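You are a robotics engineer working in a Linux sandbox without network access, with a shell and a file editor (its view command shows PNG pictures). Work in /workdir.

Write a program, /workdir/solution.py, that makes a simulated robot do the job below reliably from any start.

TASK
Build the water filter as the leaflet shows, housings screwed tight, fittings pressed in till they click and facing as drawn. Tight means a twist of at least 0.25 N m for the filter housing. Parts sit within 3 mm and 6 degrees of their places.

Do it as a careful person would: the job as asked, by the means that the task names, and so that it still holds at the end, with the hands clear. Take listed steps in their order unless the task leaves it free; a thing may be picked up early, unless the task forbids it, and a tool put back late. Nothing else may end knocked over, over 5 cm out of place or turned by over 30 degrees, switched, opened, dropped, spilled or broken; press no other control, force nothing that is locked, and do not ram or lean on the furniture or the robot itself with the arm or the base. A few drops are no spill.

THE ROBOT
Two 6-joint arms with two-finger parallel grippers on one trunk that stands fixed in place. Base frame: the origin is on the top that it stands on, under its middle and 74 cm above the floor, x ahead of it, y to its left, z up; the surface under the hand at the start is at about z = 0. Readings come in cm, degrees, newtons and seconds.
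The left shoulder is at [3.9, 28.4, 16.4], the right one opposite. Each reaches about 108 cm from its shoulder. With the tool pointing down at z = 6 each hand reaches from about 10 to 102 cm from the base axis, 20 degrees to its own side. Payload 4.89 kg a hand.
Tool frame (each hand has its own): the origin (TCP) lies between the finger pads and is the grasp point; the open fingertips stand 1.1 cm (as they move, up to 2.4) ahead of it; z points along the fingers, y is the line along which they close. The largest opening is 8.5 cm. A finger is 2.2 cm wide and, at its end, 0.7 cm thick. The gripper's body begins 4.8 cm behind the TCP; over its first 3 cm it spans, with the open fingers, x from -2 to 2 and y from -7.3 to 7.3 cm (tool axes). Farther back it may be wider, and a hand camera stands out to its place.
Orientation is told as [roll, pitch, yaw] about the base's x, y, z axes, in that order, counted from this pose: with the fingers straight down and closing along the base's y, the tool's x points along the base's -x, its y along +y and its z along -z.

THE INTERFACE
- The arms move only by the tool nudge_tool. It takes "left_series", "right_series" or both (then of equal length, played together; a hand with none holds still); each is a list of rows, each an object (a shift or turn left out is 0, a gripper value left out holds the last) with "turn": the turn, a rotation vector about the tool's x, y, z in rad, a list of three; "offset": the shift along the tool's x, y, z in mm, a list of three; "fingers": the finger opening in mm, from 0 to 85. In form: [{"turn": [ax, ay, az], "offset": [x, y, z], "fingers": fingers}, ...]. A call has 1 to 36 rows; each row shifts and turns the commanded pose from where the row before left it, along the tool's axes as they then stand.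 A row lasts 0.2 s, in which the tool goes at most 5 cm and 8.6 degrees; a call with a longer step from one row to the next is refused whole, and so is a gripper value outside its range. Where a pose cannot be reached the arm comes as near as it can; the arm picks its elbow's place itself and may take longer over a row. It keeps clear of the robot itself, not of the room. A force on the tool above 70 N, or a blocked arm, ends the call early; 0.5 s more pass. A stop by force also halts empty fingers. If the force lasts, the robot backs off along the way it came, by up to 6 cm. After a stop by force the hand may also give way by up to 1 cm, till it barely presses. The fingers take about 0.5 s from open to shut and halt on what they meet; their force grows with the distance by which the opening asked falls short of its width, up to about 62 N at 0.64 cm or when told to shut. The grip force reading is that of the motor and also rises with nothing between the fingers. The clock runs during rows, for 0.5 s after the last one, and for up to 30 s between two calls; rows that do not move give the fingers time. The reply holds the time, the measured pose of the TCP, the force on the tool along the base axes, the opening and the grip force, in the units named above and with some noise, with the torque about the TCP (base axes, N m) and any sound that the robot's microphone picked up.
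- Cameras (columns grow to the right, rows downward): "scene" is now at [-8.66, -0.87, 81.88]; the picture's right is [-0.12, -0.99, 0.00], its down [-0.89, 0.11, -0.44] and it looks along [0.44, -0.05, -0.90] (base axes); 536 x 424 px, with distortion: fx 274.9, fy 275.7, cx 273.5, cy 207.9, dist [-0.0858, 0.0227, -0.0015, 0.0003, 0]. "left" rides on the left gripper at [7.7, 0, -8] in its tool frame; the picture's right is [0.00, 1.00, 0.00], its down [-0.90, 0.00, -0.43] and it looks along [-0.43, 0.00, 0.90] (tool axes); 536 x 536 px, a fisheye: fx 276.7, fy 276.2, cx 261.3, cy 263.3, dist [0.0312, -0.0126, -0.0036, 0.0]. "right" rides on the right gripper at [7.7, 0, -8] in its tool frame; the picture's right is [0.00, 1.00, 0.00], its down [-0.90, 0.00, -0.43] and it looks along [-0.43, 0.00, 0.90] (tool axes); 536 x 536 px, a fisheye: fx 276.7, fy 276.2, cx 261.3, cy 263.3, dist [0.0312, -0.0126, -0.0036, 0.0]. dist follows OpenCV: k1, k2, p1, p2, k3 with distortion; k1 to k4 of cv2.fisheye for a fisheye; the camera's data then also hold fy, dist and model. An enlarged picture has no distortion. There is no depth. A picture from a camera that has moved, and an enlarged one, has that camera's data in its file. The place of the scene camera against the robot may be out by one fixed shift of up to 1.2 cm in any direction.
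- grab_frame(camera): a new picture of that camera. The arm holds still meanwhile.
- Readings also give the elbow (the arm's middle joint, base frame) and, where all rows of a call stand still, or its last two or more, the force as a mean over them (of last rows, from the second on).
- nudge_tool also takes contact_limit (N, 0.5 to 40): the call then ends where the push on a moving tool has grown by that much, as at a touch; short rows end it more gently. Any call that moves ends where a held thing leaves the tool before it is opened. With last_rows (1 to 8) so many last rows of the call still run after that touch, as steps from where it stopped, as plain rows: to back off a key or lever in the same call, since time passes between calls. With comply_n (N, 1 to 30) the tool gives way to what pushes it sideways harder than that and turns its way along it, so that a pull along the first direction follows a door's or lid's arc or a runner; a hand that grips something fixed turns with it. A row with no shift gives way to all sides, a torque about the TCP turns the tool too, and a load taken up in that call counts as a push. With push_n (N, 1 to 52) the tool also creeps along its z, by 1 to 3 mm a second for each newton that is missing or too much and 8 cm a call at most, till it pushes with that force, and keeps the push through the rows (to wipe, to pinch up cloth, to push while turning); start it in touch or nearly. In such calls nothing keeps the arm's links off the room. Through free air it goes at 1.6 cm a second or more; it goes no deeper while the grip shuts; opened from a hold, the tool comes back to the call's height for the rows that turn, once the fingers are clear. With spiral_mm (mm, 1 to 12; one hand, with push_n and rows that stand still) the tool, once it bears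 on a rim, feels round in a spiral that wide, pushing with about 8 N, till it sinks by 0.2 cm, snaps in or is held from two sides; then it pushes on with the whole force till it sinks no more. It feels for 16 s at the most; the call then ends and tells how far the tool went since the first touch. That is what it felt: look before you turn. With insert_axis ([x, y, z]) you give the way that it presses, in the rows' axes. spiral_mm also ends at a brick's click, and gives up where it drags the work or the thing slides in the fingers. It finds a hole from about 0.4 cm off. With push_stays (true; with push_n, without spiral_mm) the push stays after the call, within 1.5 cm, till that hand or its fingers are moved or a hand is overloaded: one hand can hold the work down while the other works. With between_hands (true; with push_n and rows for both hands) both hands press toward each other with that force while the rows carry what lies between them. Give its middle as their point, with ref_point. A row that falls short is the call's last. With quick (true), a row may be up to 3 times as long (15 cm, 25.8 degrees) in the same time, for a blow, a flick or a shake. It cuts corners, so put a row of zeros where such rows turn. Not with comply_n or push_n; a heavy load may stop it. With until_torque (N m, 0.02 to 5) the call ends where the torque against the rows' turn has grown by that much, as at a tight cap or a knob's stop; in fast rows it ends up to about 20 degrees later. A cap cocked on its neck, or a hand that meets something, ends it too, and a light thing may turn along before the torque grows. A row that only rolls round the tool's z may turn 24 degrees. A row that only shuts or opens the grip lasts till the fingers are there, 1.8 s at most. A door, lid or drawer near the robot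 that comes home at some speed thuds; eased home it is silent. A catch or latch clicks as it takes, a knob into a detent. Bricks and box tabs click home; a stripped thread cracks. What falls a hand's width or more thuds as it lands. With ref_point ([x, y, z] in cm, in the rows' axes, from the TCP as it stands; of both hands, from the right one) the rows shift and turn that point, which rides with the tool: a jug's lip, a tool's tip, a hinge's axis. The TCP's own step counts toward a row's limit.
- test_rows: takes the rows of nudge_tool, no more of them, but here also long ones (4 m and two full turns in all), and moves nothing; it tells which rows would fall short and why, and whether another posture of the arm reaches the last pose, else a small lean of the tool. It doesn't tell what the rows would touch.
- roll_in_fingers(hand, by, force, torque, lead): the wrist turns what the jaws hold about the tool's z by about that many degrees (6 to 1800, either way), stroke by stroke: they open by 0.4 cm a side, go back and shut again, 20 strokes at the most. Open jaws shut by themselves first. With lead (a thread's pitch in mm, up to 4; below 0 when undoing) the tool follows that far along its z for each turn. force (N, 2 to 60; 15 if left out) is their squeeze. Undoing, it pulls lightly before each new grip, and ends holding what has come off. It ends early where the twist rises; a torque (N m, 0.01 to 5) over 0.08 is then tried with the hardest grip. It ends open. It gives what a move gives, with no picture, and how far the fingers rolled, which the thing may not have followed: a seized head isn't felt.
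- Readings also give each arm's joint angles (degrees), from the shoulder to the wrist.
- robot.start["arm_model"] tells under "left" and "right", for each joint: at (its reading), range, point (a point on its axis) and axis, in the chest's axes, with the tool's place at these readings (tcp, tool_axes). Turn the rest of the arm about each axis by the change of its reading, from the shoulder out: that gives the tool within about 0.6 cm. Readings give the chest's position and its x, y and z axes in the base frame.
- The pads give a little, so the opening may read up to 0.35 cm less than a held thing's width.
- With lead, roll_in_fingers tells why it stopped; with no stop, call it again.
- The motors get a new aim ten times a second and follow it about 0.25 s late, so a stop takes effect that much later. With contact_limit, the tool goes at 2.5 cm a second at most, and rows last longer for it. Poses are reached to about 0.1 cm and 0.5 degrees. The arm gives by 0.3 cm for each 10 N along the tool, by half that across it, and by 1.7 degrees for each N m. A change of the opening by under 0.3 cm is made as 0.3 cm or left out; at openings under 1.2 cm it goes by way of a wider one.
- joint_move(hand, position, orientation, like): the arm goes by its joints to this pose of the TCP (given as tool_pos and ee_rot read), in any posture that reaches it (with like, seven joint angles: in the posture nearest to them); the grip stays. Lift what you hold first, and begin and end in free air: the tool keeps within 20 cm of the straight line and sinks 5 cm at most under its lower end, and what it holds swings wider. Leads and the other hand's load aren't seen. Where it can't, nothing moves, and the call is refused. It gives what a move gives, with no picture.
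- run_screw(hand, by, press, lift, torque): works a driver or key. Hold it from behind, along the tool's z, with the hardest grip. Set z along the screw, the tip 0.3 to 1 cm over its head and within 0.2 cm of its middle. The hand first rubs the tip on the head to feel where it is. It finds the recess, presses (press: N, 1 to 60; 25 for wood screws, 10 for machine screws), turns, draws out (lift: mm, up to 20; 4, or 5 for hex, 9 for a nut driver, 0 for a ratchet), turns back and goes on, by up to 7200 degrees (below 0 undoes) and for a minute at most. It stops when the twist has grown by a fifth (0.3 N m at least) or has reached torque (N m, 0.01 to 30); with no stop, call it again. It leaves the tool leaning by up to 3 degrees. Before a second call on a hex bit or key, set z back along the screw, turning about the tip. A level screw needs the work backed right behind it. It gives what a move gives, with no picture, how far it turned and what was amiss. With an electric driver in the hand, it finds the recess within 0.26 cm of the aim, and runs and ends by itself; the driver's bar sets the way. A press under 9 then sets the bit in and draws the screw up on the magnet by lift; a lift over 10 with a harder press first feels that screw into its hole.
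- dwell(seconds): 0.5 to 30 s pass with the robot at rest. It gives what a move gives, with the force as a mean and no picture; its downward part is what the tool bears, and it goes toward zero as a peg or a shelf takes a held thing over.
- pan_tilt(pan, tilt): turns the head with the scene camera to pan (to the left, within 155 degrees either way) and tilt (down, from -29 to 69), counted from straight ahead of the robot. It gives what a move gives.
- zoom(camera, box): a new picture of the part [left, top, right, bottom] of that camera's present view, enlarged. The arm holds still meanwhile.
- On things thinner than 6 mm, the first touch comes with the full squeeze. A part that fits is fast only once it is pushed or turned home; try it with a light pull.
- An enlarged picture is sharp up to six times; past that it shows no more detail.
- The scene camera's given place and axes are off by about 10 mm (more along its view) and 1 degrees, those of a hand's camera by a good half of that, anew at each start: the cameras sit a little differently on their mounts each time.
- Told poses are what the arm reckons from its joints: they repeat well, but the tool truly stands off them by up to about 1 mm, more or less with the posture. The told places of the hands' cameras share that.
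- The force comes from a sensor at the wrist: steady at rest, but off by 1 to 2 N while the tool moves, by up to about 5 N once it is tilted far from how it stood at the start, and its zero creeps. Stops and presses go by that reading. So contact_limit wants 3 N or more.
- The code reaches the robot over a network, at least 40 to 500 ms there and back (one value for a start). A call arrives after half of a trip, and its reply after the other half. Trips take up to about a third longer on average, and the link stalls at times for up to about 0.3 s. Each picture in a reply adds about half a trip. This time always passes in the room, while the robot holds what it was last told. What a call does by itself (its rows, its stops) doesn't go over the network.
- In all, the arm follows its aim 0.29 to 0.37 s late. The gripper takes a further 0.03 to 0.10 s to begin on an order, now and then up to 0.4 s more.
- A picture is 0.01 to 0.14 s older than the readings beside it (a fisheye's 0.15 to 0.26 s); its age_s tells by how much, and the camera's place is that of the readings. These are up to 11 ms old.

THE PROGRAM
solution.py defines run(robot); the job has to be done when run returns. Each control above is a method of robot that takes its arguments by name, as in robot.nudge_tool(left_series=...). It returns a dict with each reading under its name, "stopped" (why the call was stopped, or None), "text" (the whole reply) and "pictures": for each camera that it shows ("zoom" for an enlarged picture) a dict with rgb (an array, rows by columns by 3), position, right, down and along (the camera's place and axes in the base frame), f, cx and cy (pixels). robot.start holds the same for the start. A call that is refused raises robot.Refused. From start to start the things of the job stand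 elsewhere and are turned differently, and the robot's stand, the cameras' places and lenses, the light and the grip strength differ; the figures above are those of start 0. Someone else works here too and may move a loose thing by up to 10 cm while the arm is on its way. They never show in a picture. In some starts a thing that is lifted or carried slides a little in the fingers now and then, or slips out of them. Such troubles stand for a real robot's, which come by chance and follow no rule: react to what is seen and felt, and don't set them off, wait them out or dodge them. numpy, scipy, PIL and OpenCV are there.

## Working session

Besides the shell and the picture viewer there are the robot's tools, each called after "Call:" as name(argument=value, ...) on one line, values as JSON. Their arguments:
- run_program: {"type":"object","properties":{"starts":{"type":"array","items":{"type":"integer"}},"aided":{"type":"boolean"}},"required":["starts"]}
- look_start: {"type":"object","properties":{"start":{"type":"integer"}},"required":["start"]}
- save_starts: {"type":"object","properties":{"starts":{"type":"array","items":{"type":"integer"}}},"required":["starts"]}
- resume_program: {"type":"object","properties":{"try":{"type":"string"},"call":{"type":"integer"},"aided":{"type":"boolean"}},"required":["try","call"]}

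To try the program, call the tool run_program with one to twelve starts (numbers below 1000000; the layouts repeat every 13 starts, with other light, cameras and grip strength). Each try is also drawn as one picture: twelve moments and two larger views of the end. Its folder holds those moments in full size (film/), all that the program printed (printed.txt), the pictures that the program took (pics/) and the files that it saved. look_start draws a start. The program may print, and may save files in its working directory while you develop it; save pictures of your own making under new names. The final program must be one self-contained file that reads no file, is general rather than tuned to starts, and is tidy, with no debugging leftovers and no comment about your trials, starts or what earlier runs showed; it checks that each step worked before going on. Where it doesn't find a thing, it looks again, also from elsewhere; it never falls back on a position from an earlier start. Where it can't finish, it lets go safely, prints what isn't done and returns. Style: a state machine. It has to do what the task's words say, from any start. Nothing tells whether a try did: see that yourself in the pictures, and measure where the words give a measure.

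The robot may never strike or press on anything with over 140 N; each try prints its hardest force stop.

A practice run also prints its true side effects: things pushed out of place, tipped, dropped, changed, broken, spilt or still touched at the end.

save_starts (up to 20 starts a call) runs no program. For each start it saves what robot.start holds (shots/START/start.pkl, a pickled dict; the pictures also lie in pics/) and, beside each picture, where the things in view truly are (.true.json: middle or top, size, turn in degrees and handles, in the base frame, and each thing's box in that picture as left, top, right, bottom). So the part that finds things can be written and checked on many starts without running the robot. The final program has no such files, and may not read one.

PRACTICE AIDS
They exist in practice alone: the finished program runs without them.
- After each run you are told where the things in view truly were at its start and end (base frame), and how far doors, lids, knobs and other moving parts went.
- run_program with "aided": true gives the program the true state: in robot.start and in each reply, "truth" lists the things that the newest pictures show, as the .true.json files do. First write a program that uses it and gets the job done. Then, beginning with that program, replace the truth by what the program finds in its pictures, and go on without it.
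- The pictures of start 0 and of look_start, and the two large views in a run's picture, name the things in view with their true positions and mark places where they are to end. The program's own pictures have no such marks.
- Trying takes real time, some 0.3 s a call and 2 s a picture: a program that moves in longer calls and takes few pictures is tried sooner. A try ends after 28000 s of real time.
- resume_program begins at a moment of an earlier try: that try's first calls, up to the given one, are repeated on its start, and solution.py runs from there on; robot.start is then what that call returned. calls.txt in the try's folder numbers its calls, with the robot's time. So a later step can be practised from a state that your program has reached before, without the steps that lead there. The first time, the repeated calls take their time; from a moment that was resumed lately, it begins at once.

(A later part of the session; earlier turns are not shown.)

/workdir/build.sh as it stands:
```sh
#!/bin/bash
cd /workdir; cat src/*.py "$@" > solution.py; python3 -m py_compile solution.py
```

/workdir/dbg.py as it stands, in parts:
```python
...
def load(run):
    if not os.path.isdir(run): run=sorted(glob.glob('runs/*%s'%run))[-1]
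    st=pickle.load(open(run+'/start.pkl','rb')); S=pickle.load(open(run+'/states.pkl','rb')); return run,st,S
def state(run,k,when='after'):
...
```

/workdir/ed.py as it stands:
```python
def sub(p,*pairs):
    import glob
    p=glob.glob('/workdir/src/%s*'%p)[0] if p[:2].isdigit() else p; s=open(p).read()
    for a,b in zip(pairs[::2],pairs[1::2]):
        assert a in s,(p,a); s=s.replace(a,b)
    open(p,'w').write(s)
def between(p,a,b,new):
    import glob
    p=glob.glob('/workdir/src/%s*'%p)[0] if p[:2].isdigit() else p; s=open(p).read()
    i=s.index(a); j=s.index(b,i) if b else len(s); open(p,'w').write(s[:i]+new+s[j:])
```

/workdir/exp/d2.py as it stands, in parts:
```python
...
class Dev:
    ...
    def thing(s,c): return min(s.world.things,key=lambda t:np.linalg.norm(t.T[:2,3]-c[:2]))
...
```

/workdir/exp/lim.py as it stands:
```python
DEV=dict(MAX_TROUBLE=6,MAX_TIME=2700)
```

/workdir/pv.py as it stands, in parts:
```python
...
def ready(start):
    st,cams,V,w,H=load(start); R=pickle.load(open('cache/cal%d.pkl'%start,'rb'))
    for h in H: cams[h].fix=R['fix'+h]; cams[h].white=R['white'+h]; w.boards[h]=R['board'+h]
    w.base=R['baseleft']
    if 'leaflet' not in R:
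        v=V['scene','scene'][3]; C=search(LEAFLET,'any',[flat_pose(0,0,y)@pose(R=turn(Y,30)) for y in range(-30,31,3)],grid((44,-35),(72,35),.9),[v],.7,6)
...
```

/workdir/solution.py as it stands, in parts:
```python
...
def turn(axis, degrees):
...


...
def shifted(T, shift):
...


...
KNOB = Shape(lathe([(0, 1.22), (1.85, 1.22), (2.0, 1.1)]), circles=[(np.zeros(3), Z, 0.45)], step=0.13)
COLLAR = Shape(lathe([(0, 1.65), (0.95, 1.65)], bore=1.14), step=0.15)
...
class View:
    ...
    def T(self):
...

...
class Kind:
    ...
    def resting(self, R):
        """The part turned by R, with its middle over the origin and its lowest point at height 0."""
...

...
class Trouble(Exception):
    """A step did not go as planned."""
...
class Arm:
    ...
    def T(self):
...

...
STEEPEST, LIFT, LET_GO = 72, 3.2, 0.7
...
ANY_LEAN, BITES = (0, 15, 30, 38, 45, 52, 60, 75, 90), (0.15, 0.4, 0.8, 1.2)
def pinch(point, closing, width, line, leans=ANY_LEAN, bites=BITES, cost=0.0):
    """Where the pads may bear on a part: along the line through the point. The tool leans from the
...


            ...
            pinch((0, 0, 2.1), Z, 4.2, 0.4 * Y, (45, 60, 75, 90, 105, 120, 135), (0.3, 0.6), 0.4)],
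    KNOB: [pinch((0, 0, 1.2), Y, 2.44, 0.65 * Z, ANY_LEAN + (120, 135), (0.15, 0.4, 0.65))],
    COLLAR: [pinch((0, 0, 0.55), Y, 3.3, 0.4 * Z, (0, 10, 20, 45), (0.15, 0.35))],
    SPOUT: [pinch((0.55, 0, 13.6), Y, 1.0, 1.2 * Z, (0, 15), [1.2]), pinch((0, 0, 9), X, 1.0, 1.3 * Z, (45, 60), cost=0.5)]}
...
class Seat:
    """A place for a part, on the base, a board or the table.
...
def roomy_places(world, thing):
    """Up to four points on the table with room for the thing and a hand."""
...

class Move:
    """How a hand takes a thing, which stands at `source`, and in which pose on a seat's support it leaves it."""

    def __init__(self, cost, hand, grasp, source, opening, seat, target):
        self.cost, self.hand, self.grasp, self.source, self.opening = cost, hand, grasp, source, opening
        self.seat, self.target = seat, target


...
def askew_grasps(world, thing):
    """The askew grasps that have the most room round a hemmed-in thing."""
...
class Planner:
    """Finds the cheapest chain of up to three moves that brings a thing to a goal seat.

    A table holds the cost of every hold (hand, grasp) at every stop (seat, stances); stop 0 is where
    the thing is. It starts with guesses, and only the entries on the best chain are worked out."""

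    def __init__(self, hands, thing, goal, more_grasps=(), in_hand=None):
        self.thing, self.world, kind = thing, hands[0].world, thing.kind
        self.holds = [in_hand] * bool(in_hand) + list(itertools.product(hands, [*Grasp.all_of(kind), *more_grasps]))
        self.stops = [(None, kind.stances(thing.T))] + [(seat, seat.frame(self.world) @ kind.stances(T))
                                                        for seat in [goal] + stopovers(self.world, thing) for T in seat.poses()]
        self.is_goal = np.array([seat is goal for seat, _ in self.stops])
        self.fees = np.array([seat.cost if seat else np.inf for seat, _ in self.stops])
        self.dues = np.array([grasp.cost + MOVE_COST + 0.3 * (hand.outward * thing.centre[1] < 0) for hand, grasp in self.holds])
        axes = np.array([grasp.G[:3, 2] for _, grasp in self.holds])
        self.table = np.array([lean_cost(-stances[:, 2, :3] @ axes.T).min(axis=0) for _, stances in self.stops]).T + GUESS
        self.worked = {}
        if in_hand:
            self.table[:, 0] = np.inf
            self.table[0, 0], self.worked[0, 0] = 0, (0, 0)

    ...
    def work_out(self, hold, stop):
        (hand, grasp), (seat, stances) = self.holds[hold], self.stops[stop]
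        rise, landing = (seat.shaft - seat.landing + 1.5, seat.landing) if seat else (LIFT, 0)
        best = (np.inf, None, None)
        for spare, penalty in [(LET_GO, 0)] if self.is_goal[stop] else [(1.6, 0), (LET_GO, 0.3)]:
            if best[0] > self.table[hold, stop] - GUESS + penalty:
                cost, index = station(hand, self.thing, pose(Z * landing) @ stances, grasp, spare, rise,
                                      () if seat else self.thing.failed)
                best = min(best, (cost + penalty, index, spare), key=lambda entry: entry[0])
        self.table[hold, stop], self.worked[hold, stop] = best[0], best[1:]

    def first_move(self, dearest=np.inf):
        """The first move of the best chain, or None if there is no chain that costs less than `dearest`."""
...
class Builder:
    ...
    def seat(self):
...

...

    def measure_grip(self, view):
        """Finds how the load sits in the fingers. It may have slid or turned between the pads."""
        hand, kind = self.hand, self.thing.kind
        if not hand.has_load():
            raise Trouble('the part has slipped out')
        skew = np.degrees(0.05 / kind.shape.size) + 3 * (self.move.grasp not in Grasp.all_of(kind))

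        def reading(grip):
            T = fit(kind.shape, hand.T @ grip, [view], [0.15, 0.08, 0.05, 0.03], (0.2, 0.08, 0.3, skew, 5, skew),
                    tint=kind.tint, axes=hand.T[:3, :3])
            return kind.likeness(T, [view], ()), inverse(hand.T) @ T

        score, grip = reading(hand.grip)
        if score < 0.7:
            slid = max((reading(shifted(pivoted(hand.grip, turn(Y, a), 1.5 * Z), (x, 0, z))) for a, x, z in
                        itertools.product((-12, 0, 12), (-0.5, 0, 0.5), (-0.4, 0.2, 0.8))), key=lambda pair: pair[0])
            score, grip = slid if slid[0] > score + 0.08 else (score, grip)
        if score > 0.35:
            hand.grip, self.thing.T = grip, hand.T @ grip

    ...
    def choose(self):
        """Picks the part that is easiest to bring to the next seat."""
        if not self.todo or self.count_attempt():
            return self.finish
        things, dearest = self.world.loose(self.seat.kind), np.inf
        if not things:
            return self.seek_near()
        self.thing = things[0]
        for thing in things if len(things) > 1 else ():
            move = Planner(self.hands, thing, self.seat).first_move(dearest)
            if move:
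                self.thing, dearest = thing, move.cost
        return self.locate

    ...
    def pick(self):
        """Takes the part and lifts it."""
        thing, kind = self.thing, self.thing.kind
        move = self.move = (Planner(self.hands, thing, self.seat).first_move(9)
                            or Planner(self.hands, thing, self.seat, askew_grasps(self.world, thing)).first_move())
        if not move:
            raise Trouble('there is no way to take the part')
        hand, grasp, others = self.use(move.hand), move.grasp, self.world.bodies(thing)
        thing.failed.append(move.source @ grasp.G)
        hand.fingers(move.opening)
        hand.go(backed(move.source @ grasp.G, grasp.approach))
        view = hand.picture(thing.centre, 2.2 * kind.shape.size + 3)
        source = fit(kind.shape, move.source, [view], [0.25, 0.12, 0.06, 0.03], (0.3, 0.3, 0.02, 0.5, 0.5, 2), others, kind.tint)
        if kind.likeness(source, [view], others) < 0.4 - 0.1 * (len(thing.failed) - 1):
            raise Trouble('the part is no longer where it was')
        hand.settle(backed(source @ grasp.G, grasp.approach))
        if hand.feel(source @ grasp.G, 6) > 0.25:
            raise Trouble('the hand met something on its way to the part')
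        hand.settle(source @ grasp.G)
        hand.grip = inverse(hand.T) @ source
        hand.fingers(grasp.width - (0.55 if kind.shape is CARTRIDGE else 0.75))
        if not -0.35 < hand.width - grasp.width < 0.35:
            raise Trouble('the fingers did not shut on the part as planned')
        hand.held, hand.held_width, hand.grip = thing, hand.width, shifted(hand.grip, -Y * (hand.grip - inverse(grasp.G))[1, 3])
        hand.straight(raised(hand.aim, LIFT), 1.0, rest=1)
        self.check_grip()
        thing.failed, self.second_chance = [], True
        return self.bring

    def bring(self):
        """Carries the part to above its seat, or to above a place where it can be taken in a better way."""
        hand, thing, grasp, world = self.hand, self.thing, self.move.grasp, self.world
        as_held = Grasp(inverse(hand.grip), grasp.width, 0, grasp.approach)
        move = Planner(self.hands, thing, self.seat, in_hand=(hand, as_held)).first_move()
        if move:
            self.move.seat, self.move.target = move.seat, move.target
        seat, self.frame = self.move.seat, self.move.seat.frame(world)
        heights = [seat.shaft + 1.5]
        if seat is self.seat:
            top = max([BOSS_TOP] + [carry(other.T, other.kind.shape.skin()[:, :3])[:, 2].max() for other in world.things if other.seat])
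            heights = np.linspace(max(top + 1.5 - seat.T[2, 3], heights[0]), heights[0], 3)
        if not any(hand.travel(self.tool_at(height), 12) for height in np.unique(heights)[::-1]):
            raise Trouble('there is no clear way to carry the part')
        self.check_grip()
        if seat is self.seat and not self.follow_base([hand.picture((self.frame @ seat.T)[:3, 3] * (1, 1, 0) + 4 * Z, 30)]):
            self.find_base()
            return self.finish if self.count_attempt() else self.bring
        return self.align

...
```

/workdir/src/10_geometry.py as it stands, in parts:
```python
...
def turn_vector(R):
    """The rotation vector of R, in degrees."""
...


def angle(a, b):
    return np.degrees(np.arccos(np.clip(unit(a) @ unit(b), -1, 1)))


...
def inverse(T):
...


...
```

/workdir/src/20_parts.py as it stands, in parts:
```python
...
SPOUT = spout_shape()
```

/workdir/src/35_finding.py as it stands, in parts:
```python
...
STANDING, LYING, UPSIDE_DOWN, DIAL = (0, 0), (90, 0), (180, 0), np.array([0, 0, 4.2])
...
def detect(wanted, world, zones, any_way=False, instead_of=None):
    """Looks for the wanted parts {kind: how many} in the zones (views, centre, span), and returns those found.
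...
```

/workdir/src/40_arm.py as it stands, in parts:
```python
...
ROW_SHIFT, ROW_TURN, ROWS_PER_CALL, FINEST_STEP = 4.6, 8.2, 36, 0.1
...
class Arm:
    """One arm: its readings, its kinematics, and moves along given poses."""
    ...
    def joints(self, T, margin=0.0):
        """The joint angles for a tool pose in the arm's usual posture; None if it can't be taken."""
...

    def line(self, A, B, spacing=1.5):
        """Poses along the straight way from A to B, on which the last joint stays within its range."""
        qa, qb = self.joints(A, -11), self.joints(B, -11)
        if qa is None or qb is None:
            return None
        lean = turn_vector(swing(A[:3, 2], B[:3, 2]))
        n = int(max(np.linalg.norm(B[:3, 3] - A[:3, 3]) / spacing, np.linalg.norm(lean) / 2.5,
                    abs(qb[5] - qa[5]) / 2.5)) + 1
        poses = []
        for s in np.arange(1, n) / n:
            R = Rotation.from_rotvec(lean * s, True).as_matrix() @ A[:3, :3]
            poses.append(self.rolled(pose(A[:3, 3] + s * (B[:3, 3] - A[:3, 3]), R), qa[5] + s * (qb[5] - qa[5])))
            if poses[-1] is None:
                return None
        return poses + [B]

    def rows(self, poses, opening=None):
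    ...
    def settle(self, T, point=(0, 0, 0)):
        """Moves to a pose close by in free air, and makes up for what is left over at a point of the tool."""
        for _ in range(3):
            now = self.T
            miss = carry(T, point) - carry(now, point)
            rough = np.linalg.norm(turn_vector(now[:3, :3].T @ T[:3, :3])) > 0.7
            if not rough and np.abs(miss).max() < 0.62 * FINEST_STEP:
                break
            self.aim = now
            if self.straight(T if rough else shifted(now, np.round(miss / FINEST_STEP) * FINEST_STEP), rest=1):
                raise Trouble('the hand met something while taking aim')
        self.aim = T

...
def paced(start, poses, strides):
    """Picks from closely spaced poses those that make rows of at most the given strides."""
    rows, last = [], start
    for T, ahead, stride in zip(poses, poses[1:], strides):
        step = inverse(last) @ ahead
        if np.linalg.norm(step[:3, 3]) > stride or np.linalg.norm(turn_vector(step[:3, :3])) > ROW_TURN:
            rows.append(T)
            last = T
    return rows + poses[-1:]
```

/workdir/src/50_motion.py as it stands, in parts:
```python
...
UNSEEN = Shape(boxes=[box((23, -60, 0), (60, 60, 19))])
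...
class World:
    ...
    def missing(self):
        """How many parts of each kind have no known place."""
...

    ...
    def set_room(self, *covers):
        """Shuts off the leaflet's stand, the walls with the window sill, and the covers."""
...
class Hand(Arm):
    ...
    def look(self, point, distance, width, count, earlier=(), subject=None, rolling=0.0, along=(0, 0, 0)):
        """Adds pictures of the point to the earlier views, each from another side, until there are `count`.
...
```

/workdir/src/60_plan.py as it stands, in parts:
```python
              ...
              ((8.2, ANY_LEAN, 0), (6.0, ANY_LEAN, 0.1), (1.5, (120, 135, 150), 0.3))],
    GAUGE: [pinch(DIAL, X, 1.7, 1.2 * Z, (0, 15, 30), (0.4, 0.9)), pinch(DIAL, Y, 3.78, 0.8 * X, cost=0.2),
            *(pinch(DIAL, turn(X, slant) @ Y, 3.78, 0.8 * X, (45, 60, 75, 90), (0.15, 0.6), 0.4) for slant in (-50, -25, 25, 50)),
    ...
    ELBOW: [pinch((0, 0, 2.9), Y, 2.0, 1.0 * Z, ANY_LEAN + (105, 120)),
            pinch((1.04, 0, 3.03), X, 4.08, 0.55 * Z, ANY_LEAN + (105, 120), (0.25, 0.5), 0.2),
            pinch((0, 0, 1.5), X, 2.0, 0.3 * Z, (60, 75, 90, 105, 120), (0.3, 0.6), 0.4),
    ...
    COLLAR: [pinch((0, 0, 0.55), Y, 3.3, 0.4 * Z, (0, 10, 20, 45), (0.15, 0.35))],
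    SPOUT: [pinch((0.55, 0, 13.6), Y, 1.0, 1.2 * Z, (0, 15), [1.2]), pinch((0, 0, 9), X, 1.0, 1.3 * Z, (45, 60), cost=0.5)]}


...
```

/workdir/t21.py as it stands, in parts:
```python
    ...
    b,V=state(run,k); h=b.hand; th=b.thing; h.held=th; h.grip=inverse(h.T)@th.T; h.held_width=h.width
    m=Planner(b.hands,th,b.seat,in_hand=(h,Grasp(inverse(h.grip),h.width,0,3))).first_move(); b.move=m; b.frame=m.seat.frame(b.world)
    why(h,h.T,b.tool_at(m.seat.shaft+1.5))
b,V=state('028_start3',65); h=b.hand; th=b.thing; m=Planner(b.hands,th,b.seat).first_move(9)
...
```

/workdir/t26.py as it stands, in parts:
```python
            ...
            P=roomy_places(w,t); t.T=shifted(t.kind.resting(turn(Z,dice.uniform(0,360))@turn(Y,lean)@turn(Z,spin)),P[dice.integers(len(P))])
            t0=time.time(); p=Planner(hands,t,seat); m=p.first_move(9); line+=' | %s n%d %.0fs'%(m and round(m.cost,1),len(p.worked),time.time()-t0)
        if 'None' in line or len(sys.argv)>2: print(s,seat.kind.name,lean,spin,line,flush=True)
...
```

```bash
cd /workdir && export OMP_NUM_THREADS=1 && python3 - <<'E'
from ed import *
sub('60',"""    KNOB: [pinch((0, 0, 1.2), Y, 2.44, 0.65 * Z, ANY_LEAN + (120, 135), (0.15, 0.4, 0.65))],
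    COLLAR: [pinch((0, 0, 0.55), Y, 3.3, 0.4 * Z, (0, 10, 20, 45), (0.15, 0.35))],""",
"""    KNOB: [pinch((0, 0, 1.2), Y, 2.44, 0.65 * Z, bites=(0.15, 0.4, 0.65)),
           pinch((0, 0, 0.7), Y, 2.44, 0.65 * Z, (120, 135, 150, 180), (0.15, 0.4))],
    COLLAR: [pinch((0, 0, 0.55), Y, 3.3, 0.4 * Z, (0, 10, 20, 45, 60, 75), (0.15, 0.35))],""",
"""class Move:""",'''def topplings(world, thing):
    """Seats on the table in which a part leans so far from how it now lies that it will fall into another rest."""
    leans = [thing.kind.resting(turn(turn(Z, way) @ X, 60) @ thing.T[:3, :3]) for way in range(0, 360, 45)]
    return [Seat('table', thing.kind.name, 'table', shifted(T, place), 0.0, any_yaw=True)
            for place in roomy_places(world, thing)[:2] for T in leans]


class Move:''',
"brings a thing to a goal seat.","brings a thing to one of the goal seats.",
"def __init__(self, hands, thing, goal, more_grasps=(), in_hand=None):","def __init__(self, hands, thing, goals, more_grasps=(), in_hand=None):",
"for seat in [goal] + stopovers","for seat in goals + stopovers","np.array([seat is goal for seat, _ in self.stops])","np.array([seat in goals for seat, _ in self.stops])",
"for spare, penalty in [(LET_GO, 0)] if self.is_goal[stop] else","for spare, penalty in [(LET_GO, 0)] if seat and seat.support == 'base' else")
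sub('70',"Planner(self.hands, thing, self.seat).first_move(dearest)","Planner(self.hands, thing, [self.seat]).first_move(dearest)",
"Planner(self.hands, thing, self.seat, in_hand=(hand, as_held)).first_move()","Planner(self.hands, thing, [self.seat], in_hand=(hand, as_held)).first_move(10)",
"""        move = self.move = (Planner(self.hands, thing, self.seat).first_move(9)
                            or Planner(self.hands, thing, self.seat, askew_grasps(self.world, thing)).first_move())
        if not move:
            raise Trouble('there is no way to take the part')
""","""        move = self.move = self.plan()
""",
"""    def measure_grip(self, view):""",'''    def plan(self):
        """The next move for the chosen part: by good grasps if possible, else by poor ones, else to tip it over."""
        move = Planner(self.hands, self.thing, [self.seat]).first_move(9)
        for goals in ([self.seat], topplings(self.world, self.thing)):
            move = move or Planner(self.hands, self.thing, goals, askew_grasps(self.world, self.thing)).first_move(10)
        if not move:
            raise Trouble('there is no way to take the part')
        return move

    def measure_grip(self, view):''')
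sub('t26.py',"p=Planner(hands,t,seat); m=p.first_move(9); line+=' | %s n%d %.0fs'%(m and round(m.cost,1),len(p.worked),time.time()-t0)",
"p=Planner(hands,t,[seat]); m=p.first_move(9); line+=' | %s n%d %.0fs'%(m and round(m.cost,1),len(p.worked),time.time()-t0)\n            if not m: p=Planner(hands,t,topplings(w,t)); m=p.first_move(10); line+=' topple %s n%d %.0fs'%(m and round(m.cost,1),len(p.worked),time.time()-t0)")
sub('t12.py',"Planner(hands,t,seat","Planner(hands,t,[seat]")
sub('t21.py',"th,b.seat","th,[b.seat]")
sub('exp/lim.py',"MAX_TROUBLE=6,MAX_TIME=2700","MAX_TROUBLE=8,MAX_TIME=7000")
E
(timeout 560 python3 t26.py 17 > /tmp/a.txt 2>&1 & timeout 560 python3 t26.py 15 > /tmp/b.txt 2>&1; wait); cat /tmp/a.txt /tmp/b.txt; ./build.sh exp/dev.py exp/lim.py; python3 -m pyflakes solution.py 2>&1 | head
```

```text
17 gauge 70 90  | None n82 0s topple None n82 1s | 4.5 n191 1s
17 gauge 70 -90  | 5.3 n102 1s | None n82 0s topple None n82 1s
17 elbow 180 0  | None n4 0s topple None n36 0s | None n4 0s topple None n34 0s
17 elbow 125 0  | None n471 3s topple 1.9 n2 3s | 8.1 n1066 7s
17 collar 90 0  | None n60 2s topple 1.3 n2 2s | None n74 2s topple 1.1 n2 2s
15 elbow 180 0  | None n4 0s topple None n36 0s | None n4 0s topple None n34 0s
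15 collar 90 0  | None n48 2s topple 1.3 n2 2s | None n60 2s topple 1.2 n2 2s
15 spout 90 90  | 3.5 n13 0s | None n24 0s topple None n24 0s
python3.13: No module named pyflakes
```

```bash
cd /workdir && export OMP_NUM_THREADS=1 && python3 - <<'E'
from ed import *
sub('60',"pinch(DIAL, X, 1.7, 1.2 * Z, (0, 15, 30), (0.4, 0.9)), pinch(DIAL, Y, 3.78, 0.8 * X, cost=0.2),",
"pinch(DIAL, X, 1.7, 1.2 * Z, (0, 15, 30, 50, 70), (0.4, 0.9)), pinch(DIAL, Y, 3.78, 0.8 * X, cost=0.2),",
"""            pinch((1.04, 0, 3.03), X""","""            pinch((0, 0, 2.0), Y, 2.0, 0.8 * Z, (135, 150, 180), (0.3, 0.6), 0.2),
            pinch((1.04, 0, 3.03), X""",
"""    SPOUT: [pinch((0.55, 0, 13.6), Y, 1.0, 1.2 * Z, (0, 15), [1.2]), pinch((0, 0, 9), X, 1.0, 1.3 * Z, (45, 60), cost=0.5)]}""",
"""    SPOUT: [pinch((0.55, 0, 13.6), Y, 1.0, 1.2 * Z, (0, 15), [1.2]),
            *(pinch((0, 0, z), X, 1.0, 1.3 * Z, (45, 60, 90), cost=0.5) for z in (7, 9.5))]}""")
E
(timeout 560 python3 t26.py 17 > /tmp/a.txt 2>&1 & timeout 560 python3 t26.py 15 > /tmp/b.txt 2>&1; wait); cat /tmp/a.txt /tmp/b.txt; ./build.sh exp/dev.py exp/lim.py
```

```text
17 elbow 180 0  | None n4 0s topple 2.0 n9 0s | None n4 0s topple 2.0 n2 0s
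17 elbow 125 0  | None n471 3s topple 1.9 n2 3s | 8.1 n1066 7s
17 collar 90 0  | None n60 2s topple 1.3 n2 2s | None n74 2s topple 1.1 n2 2s
15 elbow 180 0  | None n4 0s topple 1.9 n2 0s | None n4 0s topple 2.0 n5 0s
15 collar 90 0  | None n48 1s topple 1.3 n2 2s | None n60 2s topple 1.2 n2 2s
```

Call:
run_program(starts=[39,40,41,42,43,44,45,46,47,48,49,51], aided=true)

```text
start 39: the simulator could not run this start; take another

start 40: the program ran to its end; ended at 170 s after 136 calls; force stops 0; side effects: none; picture: runs/029_start40/film.png
truly, at the start (base frame, cm): water filter base middle [31.8, -1.1, 2.5], turned -142.0 degrees; red gasket middle [29.2, 36.3, 2.1], turned -90.0 degrees; white filter cartridge middle [44.5, 28.5, 5.3], turned -90.0 degrees; blue cartridge plug middle [36.8, 36.3, 2.4], turned -90.0 degrees; red gasket middle [29.2, 28.5, 2.1], turned -90.0 degrees; black filter cartridge middle [44.8, 23.1, 5.3], turned -48.0 degrees; blue cartridge plug middle [50.9, 32.5, 1.2], turned -146.0 degrees; red gasket middle [29.2, 20.7, 2.1], turned -90.0 degrees; green filter cartridge middle [42.3, 37.7, 5.3], turned 35.0 degrees; blue cartridge plug middle [36.8, 20.7, 2.4], turned -90.0 degrees; spout collar middle [29.1, -42.5, 2.3], turned -83.0 degrees; filter housing middle [43.5, -27.3, 3.7], turned -108.0 degrees; filter housing middle [41.4, -35.7, 3.7], turned -172.0 degrees; filter housing middle [48.6, -45.2, 3.6], turned -83.0 degrees; inlet elbow middle [48.2, -33.9, 1.9], turned 75.0 degrees; pressure gauge middle [31.1, -37.6, 1.9], turned -127.0 degrees
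truly, at the end (base frame, cm): water filter base middle [31.8, -1.1, 2.5], turned -142.0 degrees; red gasket middle [29.2, 36.3, 2.1], turned -90.0 degrees; white filter cartridge middle [44.5, 28.5, 5.3], turned -90.0 degrees; blue cartridge plug middle [36.8, 36.3, 2.4], turned -90.0 degrees; red gasket middle [29.2, 28.5, 2.1], turned -90.0 degrees; black filter cartridge middle [44.8, 23.1, 5.3], turned -48.0 degrees; blue cartridge plug middle [50.9, 32.5, 1.2], turned -146.0 degrees; red gasket middle [29.2, 20.7, 2.1], turned -90.0 degrees; green filter cartridge middle [42.3, 37.7, 5.3], turned 35.0 degrees; blue cartridge plug middle [36.8, 20.7, 2.4], turned -90.0 degrees; spout collar middle [29.1, -42.5, 2.3], turned -83.0 degrees; filter housing middle [43.5, -27.3, 3.7], turned -108.0 degrees; filter housing middle [41.4, -35.7, 3.7], turned -172.0 degrees; filter housing middle [48.6, -45.2, 3.6], turned -83.0 degrees; inlet elbow middle [48.2, -33.9, 1.9], turned 75.0 degrees; pressure gauge middle [31.1, -37.6, 1.9], turned -127.0 degrees
END todo 17 troubles 9 real 849

start 41: the simulator could not run this start; take another

start 42: the simulator could not run this start; take another

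start 43: the simulator could not run this start; take another

start 44: the simulator could not run this start; take another

start 45: the simulator could not run this start; take another

start 46: the simulator could not run this start; take another

start 47: the simulator could not run this start; take another

start 48: the simulator could not run this start; take another

start 49: the simulator could not run this start; take another

start 51: the simulator could not run this start; take another
```

```bash
cd /workdir; ls runs | tail -14; cat runs/029_start40/log.txt | cut -c1-200 | head -40; ls runs/029_start39 runs/029_start41 2>/dev/null; free -m; nproc
```

```text
028_start3
028_start4
029_start39
029_start40
029_start41
029_start42
029_start43
029_start44
029_start45
029_start46
029_start47
029_start48
029_start49
029_start51
[0] overview #0 t0 real0 gasket at the white dot
      base [31.41 -1.88  0.  ] t0.0 y37 | true [31.8, -1.1] y-142.0
[1] survey #5 t0 real8 gasket at the white dot
  !!! TROUBLE nudge_tool was refused: row 24 steps farther than a row can; nothing moved
[2] recover #16 t16 real21 gasket at the white dot
[3] overview #16 t16 real21 gasket at the white dot
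      base [31.43 -1.86  0.  ] t0.0 y37 | true [31.8, -1.1] y-142.0
[4] survey #22 t20 real31 gasket at the white dot
  !!! TROUBLE nudge_tool was refused: row 24 steps farther than a row can; nothing moved
[5] recover #31 t34 real40 gasket at the white dot
[6] overview #31 t34 real40 gasket at the white dot
      base [31.45 -1.7   0.  ] t0.0 y37 | true [31.8, -1.1] y-142.0
[7] survey #37 t37 real50 gasket at the white dot
  !!! TROUBLE nudge_tool was refused: row 24 steps farther than a row can; nothing moved
[8] recover #46 t51 real60 gasket at the white dot
[9] overview #46 t51 real60 gasket at the white dot
      base [31.46 -1.88  0.  ] t0.0 y37 | true [31.8, -1.1] y-142.0
[10] survey #52 t54 real71 gasket at the white dot
  !!! TROUBLE nudge_tool was refused: row 24 steps farther than a row can; nothing moved
[11] recover #61 t68 real82 gasket at the white dot
[12] overview #61 t68 real82 gasket at the white dot
      base [31.36 -1.65  0.  ] t0.0 y37 | true [31.8, -1.1] y-142.0
[13] survey #67 t71 real96 gasket at the white dot
  !!! TROUBLE nudge_tool was refused: row 24 steps farther than a row can; nothing moved
[14] recover #76 t85 real108 gasket at the white dot
[15] overview #76 t85 real108 gasket at the white dot
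      base [31.38 -1.86  0.  ] t0.0 y37 | true [31.8, -1.1] y-142.0
[16] survey #82 t88 real126 gasket at the white dot
  !!! TROUBLE nudge_tool was refused: row 24 steps farther than a row can; nothing moved
[17] recover #91 t102 real139 gasket at the white dot
[18] overview #91 t102 real139 gasket at the white dot
      base [31.41 -1.69  0.  ] t0.0 y37 | true [31.8, -1.1] y-142.0
[19] survey #97 t105 real160 gasket at the white dot
  !!! TROUBLE nudge_tool was refused: row 24 steps farther than a row can; nothing moved
[20] recover #106 t119 real173 gasket at the white dot
[21] overview #106 t119 real173 gasket at the white dot
      base [31.44 -1.87  0.  ] t0.0 y37 | true [31.8, -1.1] y-142.0
[22] survey #112 t122 real193 gasket at the white dot
  !!! TROUBLE nudge_tool was refused: row 24 steps farther than a row can; nothing moved
[23] recover #121 t136 real206 gasket at the white dot
runs/029_start39:
detail.txt
log.txt
my
pics
printed.txt
solution.py
start.pkl
states.pkl

runs/029_start41:
detail.txt
log.txt
my
pics
printed.txt
solution.py
start.pkl
states.pkl
               total        used        free      shared  buff/cache   available
Mem:            3984         290        3777          13          81        3694
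Swap:              0           0           0
2
```

```bash
cd /workdir && for s in 39 41 42 43 44 45 46 47 48 49 51; do echo "== $s $(wc -l < runs/029_start$s/log.txt) $(cat runs/029_start$s/printed.txt | tail -2 | cut -c1-150)"; grep -E "^\[" runs/029_start$s/log.txt | tail -1; grep -c TROUBLE runs/029_start$s/log.txt; ls -l --time-style=full-iso runs/029_start$s/detail.txt | awk '{print $7}'; done; sed -n '1,22p' runs/029_start40/detail.txt | cut -c1-200; dmesg 2>/dev/null | tail -5
```

```text
== 39 7 
[1] survey #5 t0 real10 gasket at the white dot
0
22:07:07.710380089
== 41 5 
[1] survey #5 t0 real6 gasket at the white dot
0
22:06:21.227450245
== 42 9 
[1] survey #5 t0 real6 gasket at the white dot
0
22:06:51.929807422
== 43 9 
[1] survey #5 t0 real5 gasket at the white dot
0
22:06:21.159450242
== 44 9 
[1] survey #5 t0 real5 gasket at the white dot
0
22:06:13.363449913
== 45 7 
[1] survey #5 t0 real6 gasket at the white dot
0
22:06:23.857741913
== 46 5 
[1] survey #5 t0 real7 gasket at the white dot
0
22:06:25.921634819
== 47 5 
[1] survey #5 t0 real12 gasket at the white dot
0
22:06:47.546451827
== 48 7 
[1] survey #5 t0 real7 gasket at the white dot
0
22:06:41.187451087
== 49 38 
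[22] survey #112 t100 real790 gasket at the white dot
7
22:18:30.271480995
== 51 13 
[6] overview #79 t134 real178 gasket at the white dot
2
22:08:28.011455593
[0] overview #0 t0 real0 gasket at the white dot
   #2 zoom scene [163, 111, 360, 309]
   #3 zoom scene [69, 103, 266, 301]
   #4 zoom scene [258, 96, 448, 286]
   #5 zoom scene [124, 0, 385, 260]
      base [31.41 -1.88  0.  ] t0.0 y37 | true [31.8, -1.1] y-142.0
[1] survey #5 t0 real8 gasket at the white dot
   #6 nudge l n1  f50.0 -> [62.37, 21.12, 26.88] [0.0, 0.0, 0.0] w5.04 g0 F[-0.3, 0.1, 0.0] M[-0.01, -0.04, 0.0]  
   #8 nudge l n9  f -> [47.98, 35.97, 46.01] [-0.1, -0.2, 0.1] w5.04 g0 F[-0.3, -0.1, 0.4] M[0.01, -0.05, 0.0]  
   #9 nudge r n1  f50.0 -> [61.22, -29.94, 28.6] [0.1, 0.0, 0.0] w5.04 g0 F[0.1, 0.2, 0.2] M[-0.03, 0.01, 0.0]  
   #11 nudge r n8  f -> [47.99, -36.0, 45.97] [-0.3, 0.1, 0.0] w5.04 g0 F[0.4, 0.1, -0.4] M[-0.02, 0.05, 0.0]  
   #13 nudge l n12  f -> [37.14, -1.82, 35.54] [0.0, 12.2, 0.0] w5.04 g0 F[-0.6, -0.2, 1.0] M[0.04, -0.1, -0.01]  
   #14 zoom left [135, 73, 385, 323]
  !!! TROUBLE nudge_tool was refused: row 24 steps farther than a row can; nothing moved
[2] recover #16 t16 real21 gasket at the white dot
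[3] overview #16 t16 real21 gasket at the white dot
   #19 zoom scene [207, 106, 406, 305]
   #20 zoom scene [125, 82, 311, 268]
   #21 zoom scene [300, 106, 507, 312]
   #22 zoom scene [195, 0, 461, 265]
      base [31.43 -1.86  0.  ] t0.0 y37 | true [31.8, -1.1] y-142.0
[4] survey #22 t20 real31 gasket at the white dot
```

```bash
cd /workdir && export OMP_NUM_THREADS=1 && grep TROUBLE runs/029_start51/log.txt runs/029_start49/log.txt | cut -c1-150 | sort | uniq -c; cat > t27.py <<'E'
from dbg import *
r,st,S=load('029_start40'); b,V=state('029_start40',1); h=b.hands[0]; b.world.set_room(UNSEEN)
def call(tool,**k):
    if tool=='nudge_tool':
        R=k['left_series']; print([(round(np.linalg.norm(x['offset'])),round(np.degrees(np.linalg.norm(x['turn'])),1)) for x in R]); raise SystemExit
    return dict(text='')
b.link.call=call
_line=Arm.line
def line(self,A,B):
    P=_line(self,A,B)
    if P: print('line',A[:3,3].round(),B[:3,3].round(),len(P),max(np.linalg.norm(turn_vector(a[:3,:3].T@c[:3,:3])) for a,c in zip([A]+P,P)).round(1), self.joints(A,-11).round(),self.joints(B,-11).round())
    return P
Arm.line=line
h.look(b.world.base[:3,3]+3*Z,42,40,2,V,rolling=0.15)
E
python3 t27.py
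```

```text
      3 runs/029_start49/log.txt:  !!! TROUBLE nudge_tool was refused: row 24 steps farther than a row can; nothing moved
      4 runs/029_start49/log.txt:  !!! TROUBLE nudge_tool was refused: row 25 steps farther than a row can; nothing moved
      2 runs/029_start51/log.txt:  !!! TROUBLE nudge_tool was refused: row 1 steps farther than a row can; nothing moved
line [37. -2. 36.] [27. 20. 28.] 30 9.7 [37.  9. 78. 77. 83. 36.] [-26. -57. 135.  66.  49. 110.]
line [37. -2. 36.] [27. 20. 31.] 30 9.7 [37.  9. 78. 77. 83. 36.] [-26. -55. 130.  63.  49. 110.]
line [37. -2. 36.] [27. 20. 35.] 30 9.7 [37.  9. 78. 77. 83. 36.] [-26. -53. 124.  59.  49. 110.]
line [37. -2. 36.] [27. 20. 36.] 30 9.7 [37.  9. 78. 77. 83. 36.] [-26. -53. 123.  58.  49. 110.]
line [37. -2. 36.] [37. -2. 38.] 2 0.0 [37.  9. 78. 77. 83. 36.] [37.  9. 74. 73. 83. 36.]
line [37. -2. 38.] [27. 20. 38.] 30 9.7 [37.  9. 74. 73. 83. 36.] [-26. -51. 119.  55.  49. 110.]
line [37. -2. 36.] [37. -2. 41.] 4 0.0 [37.  9. 78. 77. 83. 36.] [37.  9. 69. 69. 83. 36.]
line [37. -2. 41.] [27. 20. 41.] 30 9.7 [37.  9. 69. 69. 83. 36.] [-26. -50. 115.  53.  49. 110.]
line [37. -2. 36.] [37. -2. 44.] 6 0.0 [37.  9. 78. 77. 83. 36.] [37. 10. 64. 64. 83. 36.]
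line [37. -2. 44.] [27. 20. 44.] 30 9.7 [37. 10. 64. 64. 83. 36.] [-26. -48. 110.  50.  49. 110.]
line [37. -2. 36.] [37. -2. 48.] 9 0.0 [37.  9. 78. 77. 83. 36.] [37. 13. 55. 58. 83. 36.]
line [37. -2. 48.] [27. 20. 48.] 30 9.7 [37. 13. 55. 58. 83. 36.] [-26. -45. 103.  46.  49. 110.]
line [27. 20. 48.] [27. 20. 28.] 14 0.0 [-26. -45. 103.  46.  49. 110.] [-26. -57. 135.  66.  49. 110.]
[(40, np.float64(0.0)), (40, np.float64(0.0)), (40, np.float64(0.0)), (16, np.float64(6.8)), (16, np.float64(6.9)), (16, np.float64(7.0)), (16, np.float64(7.1)), (16, np.float64(7.3)), (16, np.float64(7.5)), (16, np.float64(7.8)), (16, np.float64(8.1)), (8, np.float64(4.2)), (8, np.float64(4.4)), (8, np.float64(4.5)), (8, np.float64(4.7)), (8, np.float64(4.9)), (8, np.float64(5.2)), (8, np.float64(5.5)), (8, np.float64(5.8)), (8, np.float64(6.2)), (8, np.float64(6.7)), (8, np.float64(7.3)), (8, np.float64(8.0)), (8, np.float64(8.8)), (8, np.float64(9.7)), (42, np.float64(0.0)), (42, np.float64(0.0)), (42, np.float64(0.0)), (42, np.float64(0.0)), (28, np.float64(0.0)), (0, np.float64(0.0)), (0, np.float64(0.0))]
```

```bash
cd /workdir && export OMP_NUM_THREADS=1 && grep -B6 -m1 TROUBLE runs/029_start51/detail.txt | cut -c1-200; cat > t28.py <<'E'
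from pv import *
import resource,cProfile,pstats
s=13; st,V,w,H=ready(s)
print([(k,len(v),v[0].rgb.shape) for k,v in V.items()]); print('loaded MB',resource.getrusage(0).ru_maxrss>>10)
E
python3 t28.py; ls t*.py; grep -l "detect(" t*.py
```

```text
   #30 zoom left [135, 70, 388, 324]
   #32 nudge l n22  f -> [48.02, 36.0, 46.09] [0.0, 0.2, 0.2] w5.04 g0 F[0.0, -0.7, -0.2] M[0.1, 0.0, 0.01]  
   #34 nudge r n13  f -> [35.21, 6.0, 35.75] [0.1, 11.8, 0.1] w5.04 g0 F[-0.2, 0.2, -1.1] M[-0.03, 0.01, 0.0]  
   #35 zoom right [135, 70, 385, 319]
   #37 nudge r n25  f -> [24.8, -15.47, 27.75] [-29.4, 32.9, -149.5] w5.04 g0 F[1.4, 1.3, 2.3] M[-0.39, 0.09, 0.14]  
   #38 zoom right [136, 71, 386, 322]
  !!! TROUBLE nudge_tool was refused: row 1 steps farther than a row can; nothing moved
[(('scene', 'scene'), 4, (421, 536, 3)), (('left', 'base'), 3, (536, 536, 3)), (('left', 'pad'), 1, (536, 536, 3)), (('left', 'zone'), 3, (536, 536, 3)), (('right', 'base'), 3, (536, 536, 3)), (('right', 'pad'), 1, (536, 536, 3)), (('right', 'zone'), 3, (536, 536, 3))]
loaded MB 163
t1.py
t10.py
t11.py
t12.py
t13.py
t14.py
t15.py
t16.py
t17.py
t18.py
t2.py
t20.py
t21.py
t22.py
t23.py
t24.py
t25.py
t26.py
t27.py
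t28.py
t3.py
t4.py
t5.py
t6.py
t7.py
t8.py
t9.py
tt.py
t11.py
t7.py
```

```bash
cd /workdir && export OMP_NUM_THREADS=1 && python3 - <<'E'
from ed import *
sub('40',"""    def line(self, A, B, spacing=1.5):
        \"\"\"Poses along the straight way from A to B, on which the last joint stays within its range.\"\"\"""",
"""    def line(self, A, B, fineness=1):
        \"\"\"Closely spaced poses on the straight way from A to B, on which the last joint stays within its range.\"\"\"""",
"""        n = int(max(np.linalg.norm(B[:3, 3] - A[:3, 3]) / spacing, np.linalg.norm(lean) / 2.5,
                    abs(qb[5] - qa[5]) / 2.5)) + 1
""","""        n = fineness * int(1 + max(np.linalg.norm(B[:3, 3] - A[:3, 3]) / 1.5, np.linalg.norm(lean) / 2.5, abs(qb[5] - qa[5]) / 2.5))
""","""        return poses + [B]
""","""        if max(turn_between(*pair) for pair in zip([A] + poses, poses + [B])) > ROW_TURN:
            return self.line(A, B, 2 * fineness) if fineness < 4 else None
        return poses + [B]
""","""        step = inverse(last) @ ahead
        if np.linalg.norm(step[:3, 3]) > stride or np.linalg.norm(turn_vector(step[:3, :3])) > ROW_TURN:""",
"""        if np.linalg.norm((ahead - last)[:3, 3]) > stride or turn_between(last, ahead) > ROW_TURN:""",
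"np.linalg.norm(turn_vector(now[:3, :3].T @ T[:3, :3])) > 0.7","turn_between(now, T) > 0.7")
sub('10',"def angle(a, b):",'''def turn_between(A, B):
    """By how many degrees two poses are turned against each other."""
    return np.degrees(np.arccos(np.clip((np.sum(A[:3, :3] * B[:3, :3]) - 1) / 2, -1, 1)))


def angle(a, b):''')
E
cat > t28.py <<'E'
from dbg import *
import resource,cProfile,pstats
b,V=state(sys.argv[1],1); w=b.world; old=w.things; w.things=[]; print(len(V),'loaded MB',resource.getrusage(0).ru_maxrss>>10)
V=V[-14:]; zones=[(V[0:3],w.base[:3,3]+3*Z,18),(V[4:7],w.boards['left'][:3,3]+3*X,21),(V[11:14],w.boards['right'][:3,3]+3*X,21)]
pr=cProfile.Profile(); pr.enable(); t0=time.time(); F=detect(w.missing(),w,zones); pr.disable()
print('%.0fs'%(time.time()-t0),'MB',resource.getrusage(0).ru_maxrss>>10,len(F),len(old),[k for k in V[0].cache],[ (t.kind.name,round(t.score,2)) for t in F if min(np.linalg.norm(t.centre-o.centre) for o in old)>.3])
pstats.Stats(pr).sort_stats('tottime').print_stats(16)
E
python3 t28.py 028_start2 | cut -c1-170 | grep -v '^$'
```

```text
14 loaded MB 161
140s MB 684 17 17 ['robot', 'red', 3.0, 'white', 3.5, 'black', 'green', 'blue', 'clear', 'any', 'brass', 2.5, 'bluish', 'metal', 2.0] []
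         76604276 function calls (76599560 primitive calls) in 139.622 seconds
   Ordered by: internal time
   List reduced from 299 to 16 due to restriction <16>
   ncalls  tottime  percall  cumtime  percall filename:lineno(function)
       30   18.159    0.605   95.523    3.184 /workdir/src/30_vision.py:249(search)
   180727   14.725    0.000   22.072    0.000 /workdir/src/10_geometry.py:172(first_hit)
  2425959   13.097    0.000   13.097    0.000 {method 'reduce' of 'numpy.ufunc' objects}
       90    9.888    0.110   12.774    0.142 /workdir/src/30_vision.py:90(edge_planes)
    34914    8.027    0.000   44.686    0.001 /workdir/src/10_geometry.py:155(contour)
   133866    6.685    0.000    9.304    0.000 /workdir/src/30_vision.py:135(<genexpr>)
    44622    6.169    0.000   16.866    0.000 /workdir/src/30_vision.py:130(indices)
  1219639    3.592    0.000   10.404    0.000 /workdir/src/10_geometry.py:6(unit)
   544597    2.994    0.000    3.124    0.000 /workdir/src/10_geometry.py:69(carry)
    14322    2.391    0.000    8.297    0.001 /workdir/src/30_vision.py:165(match)
```

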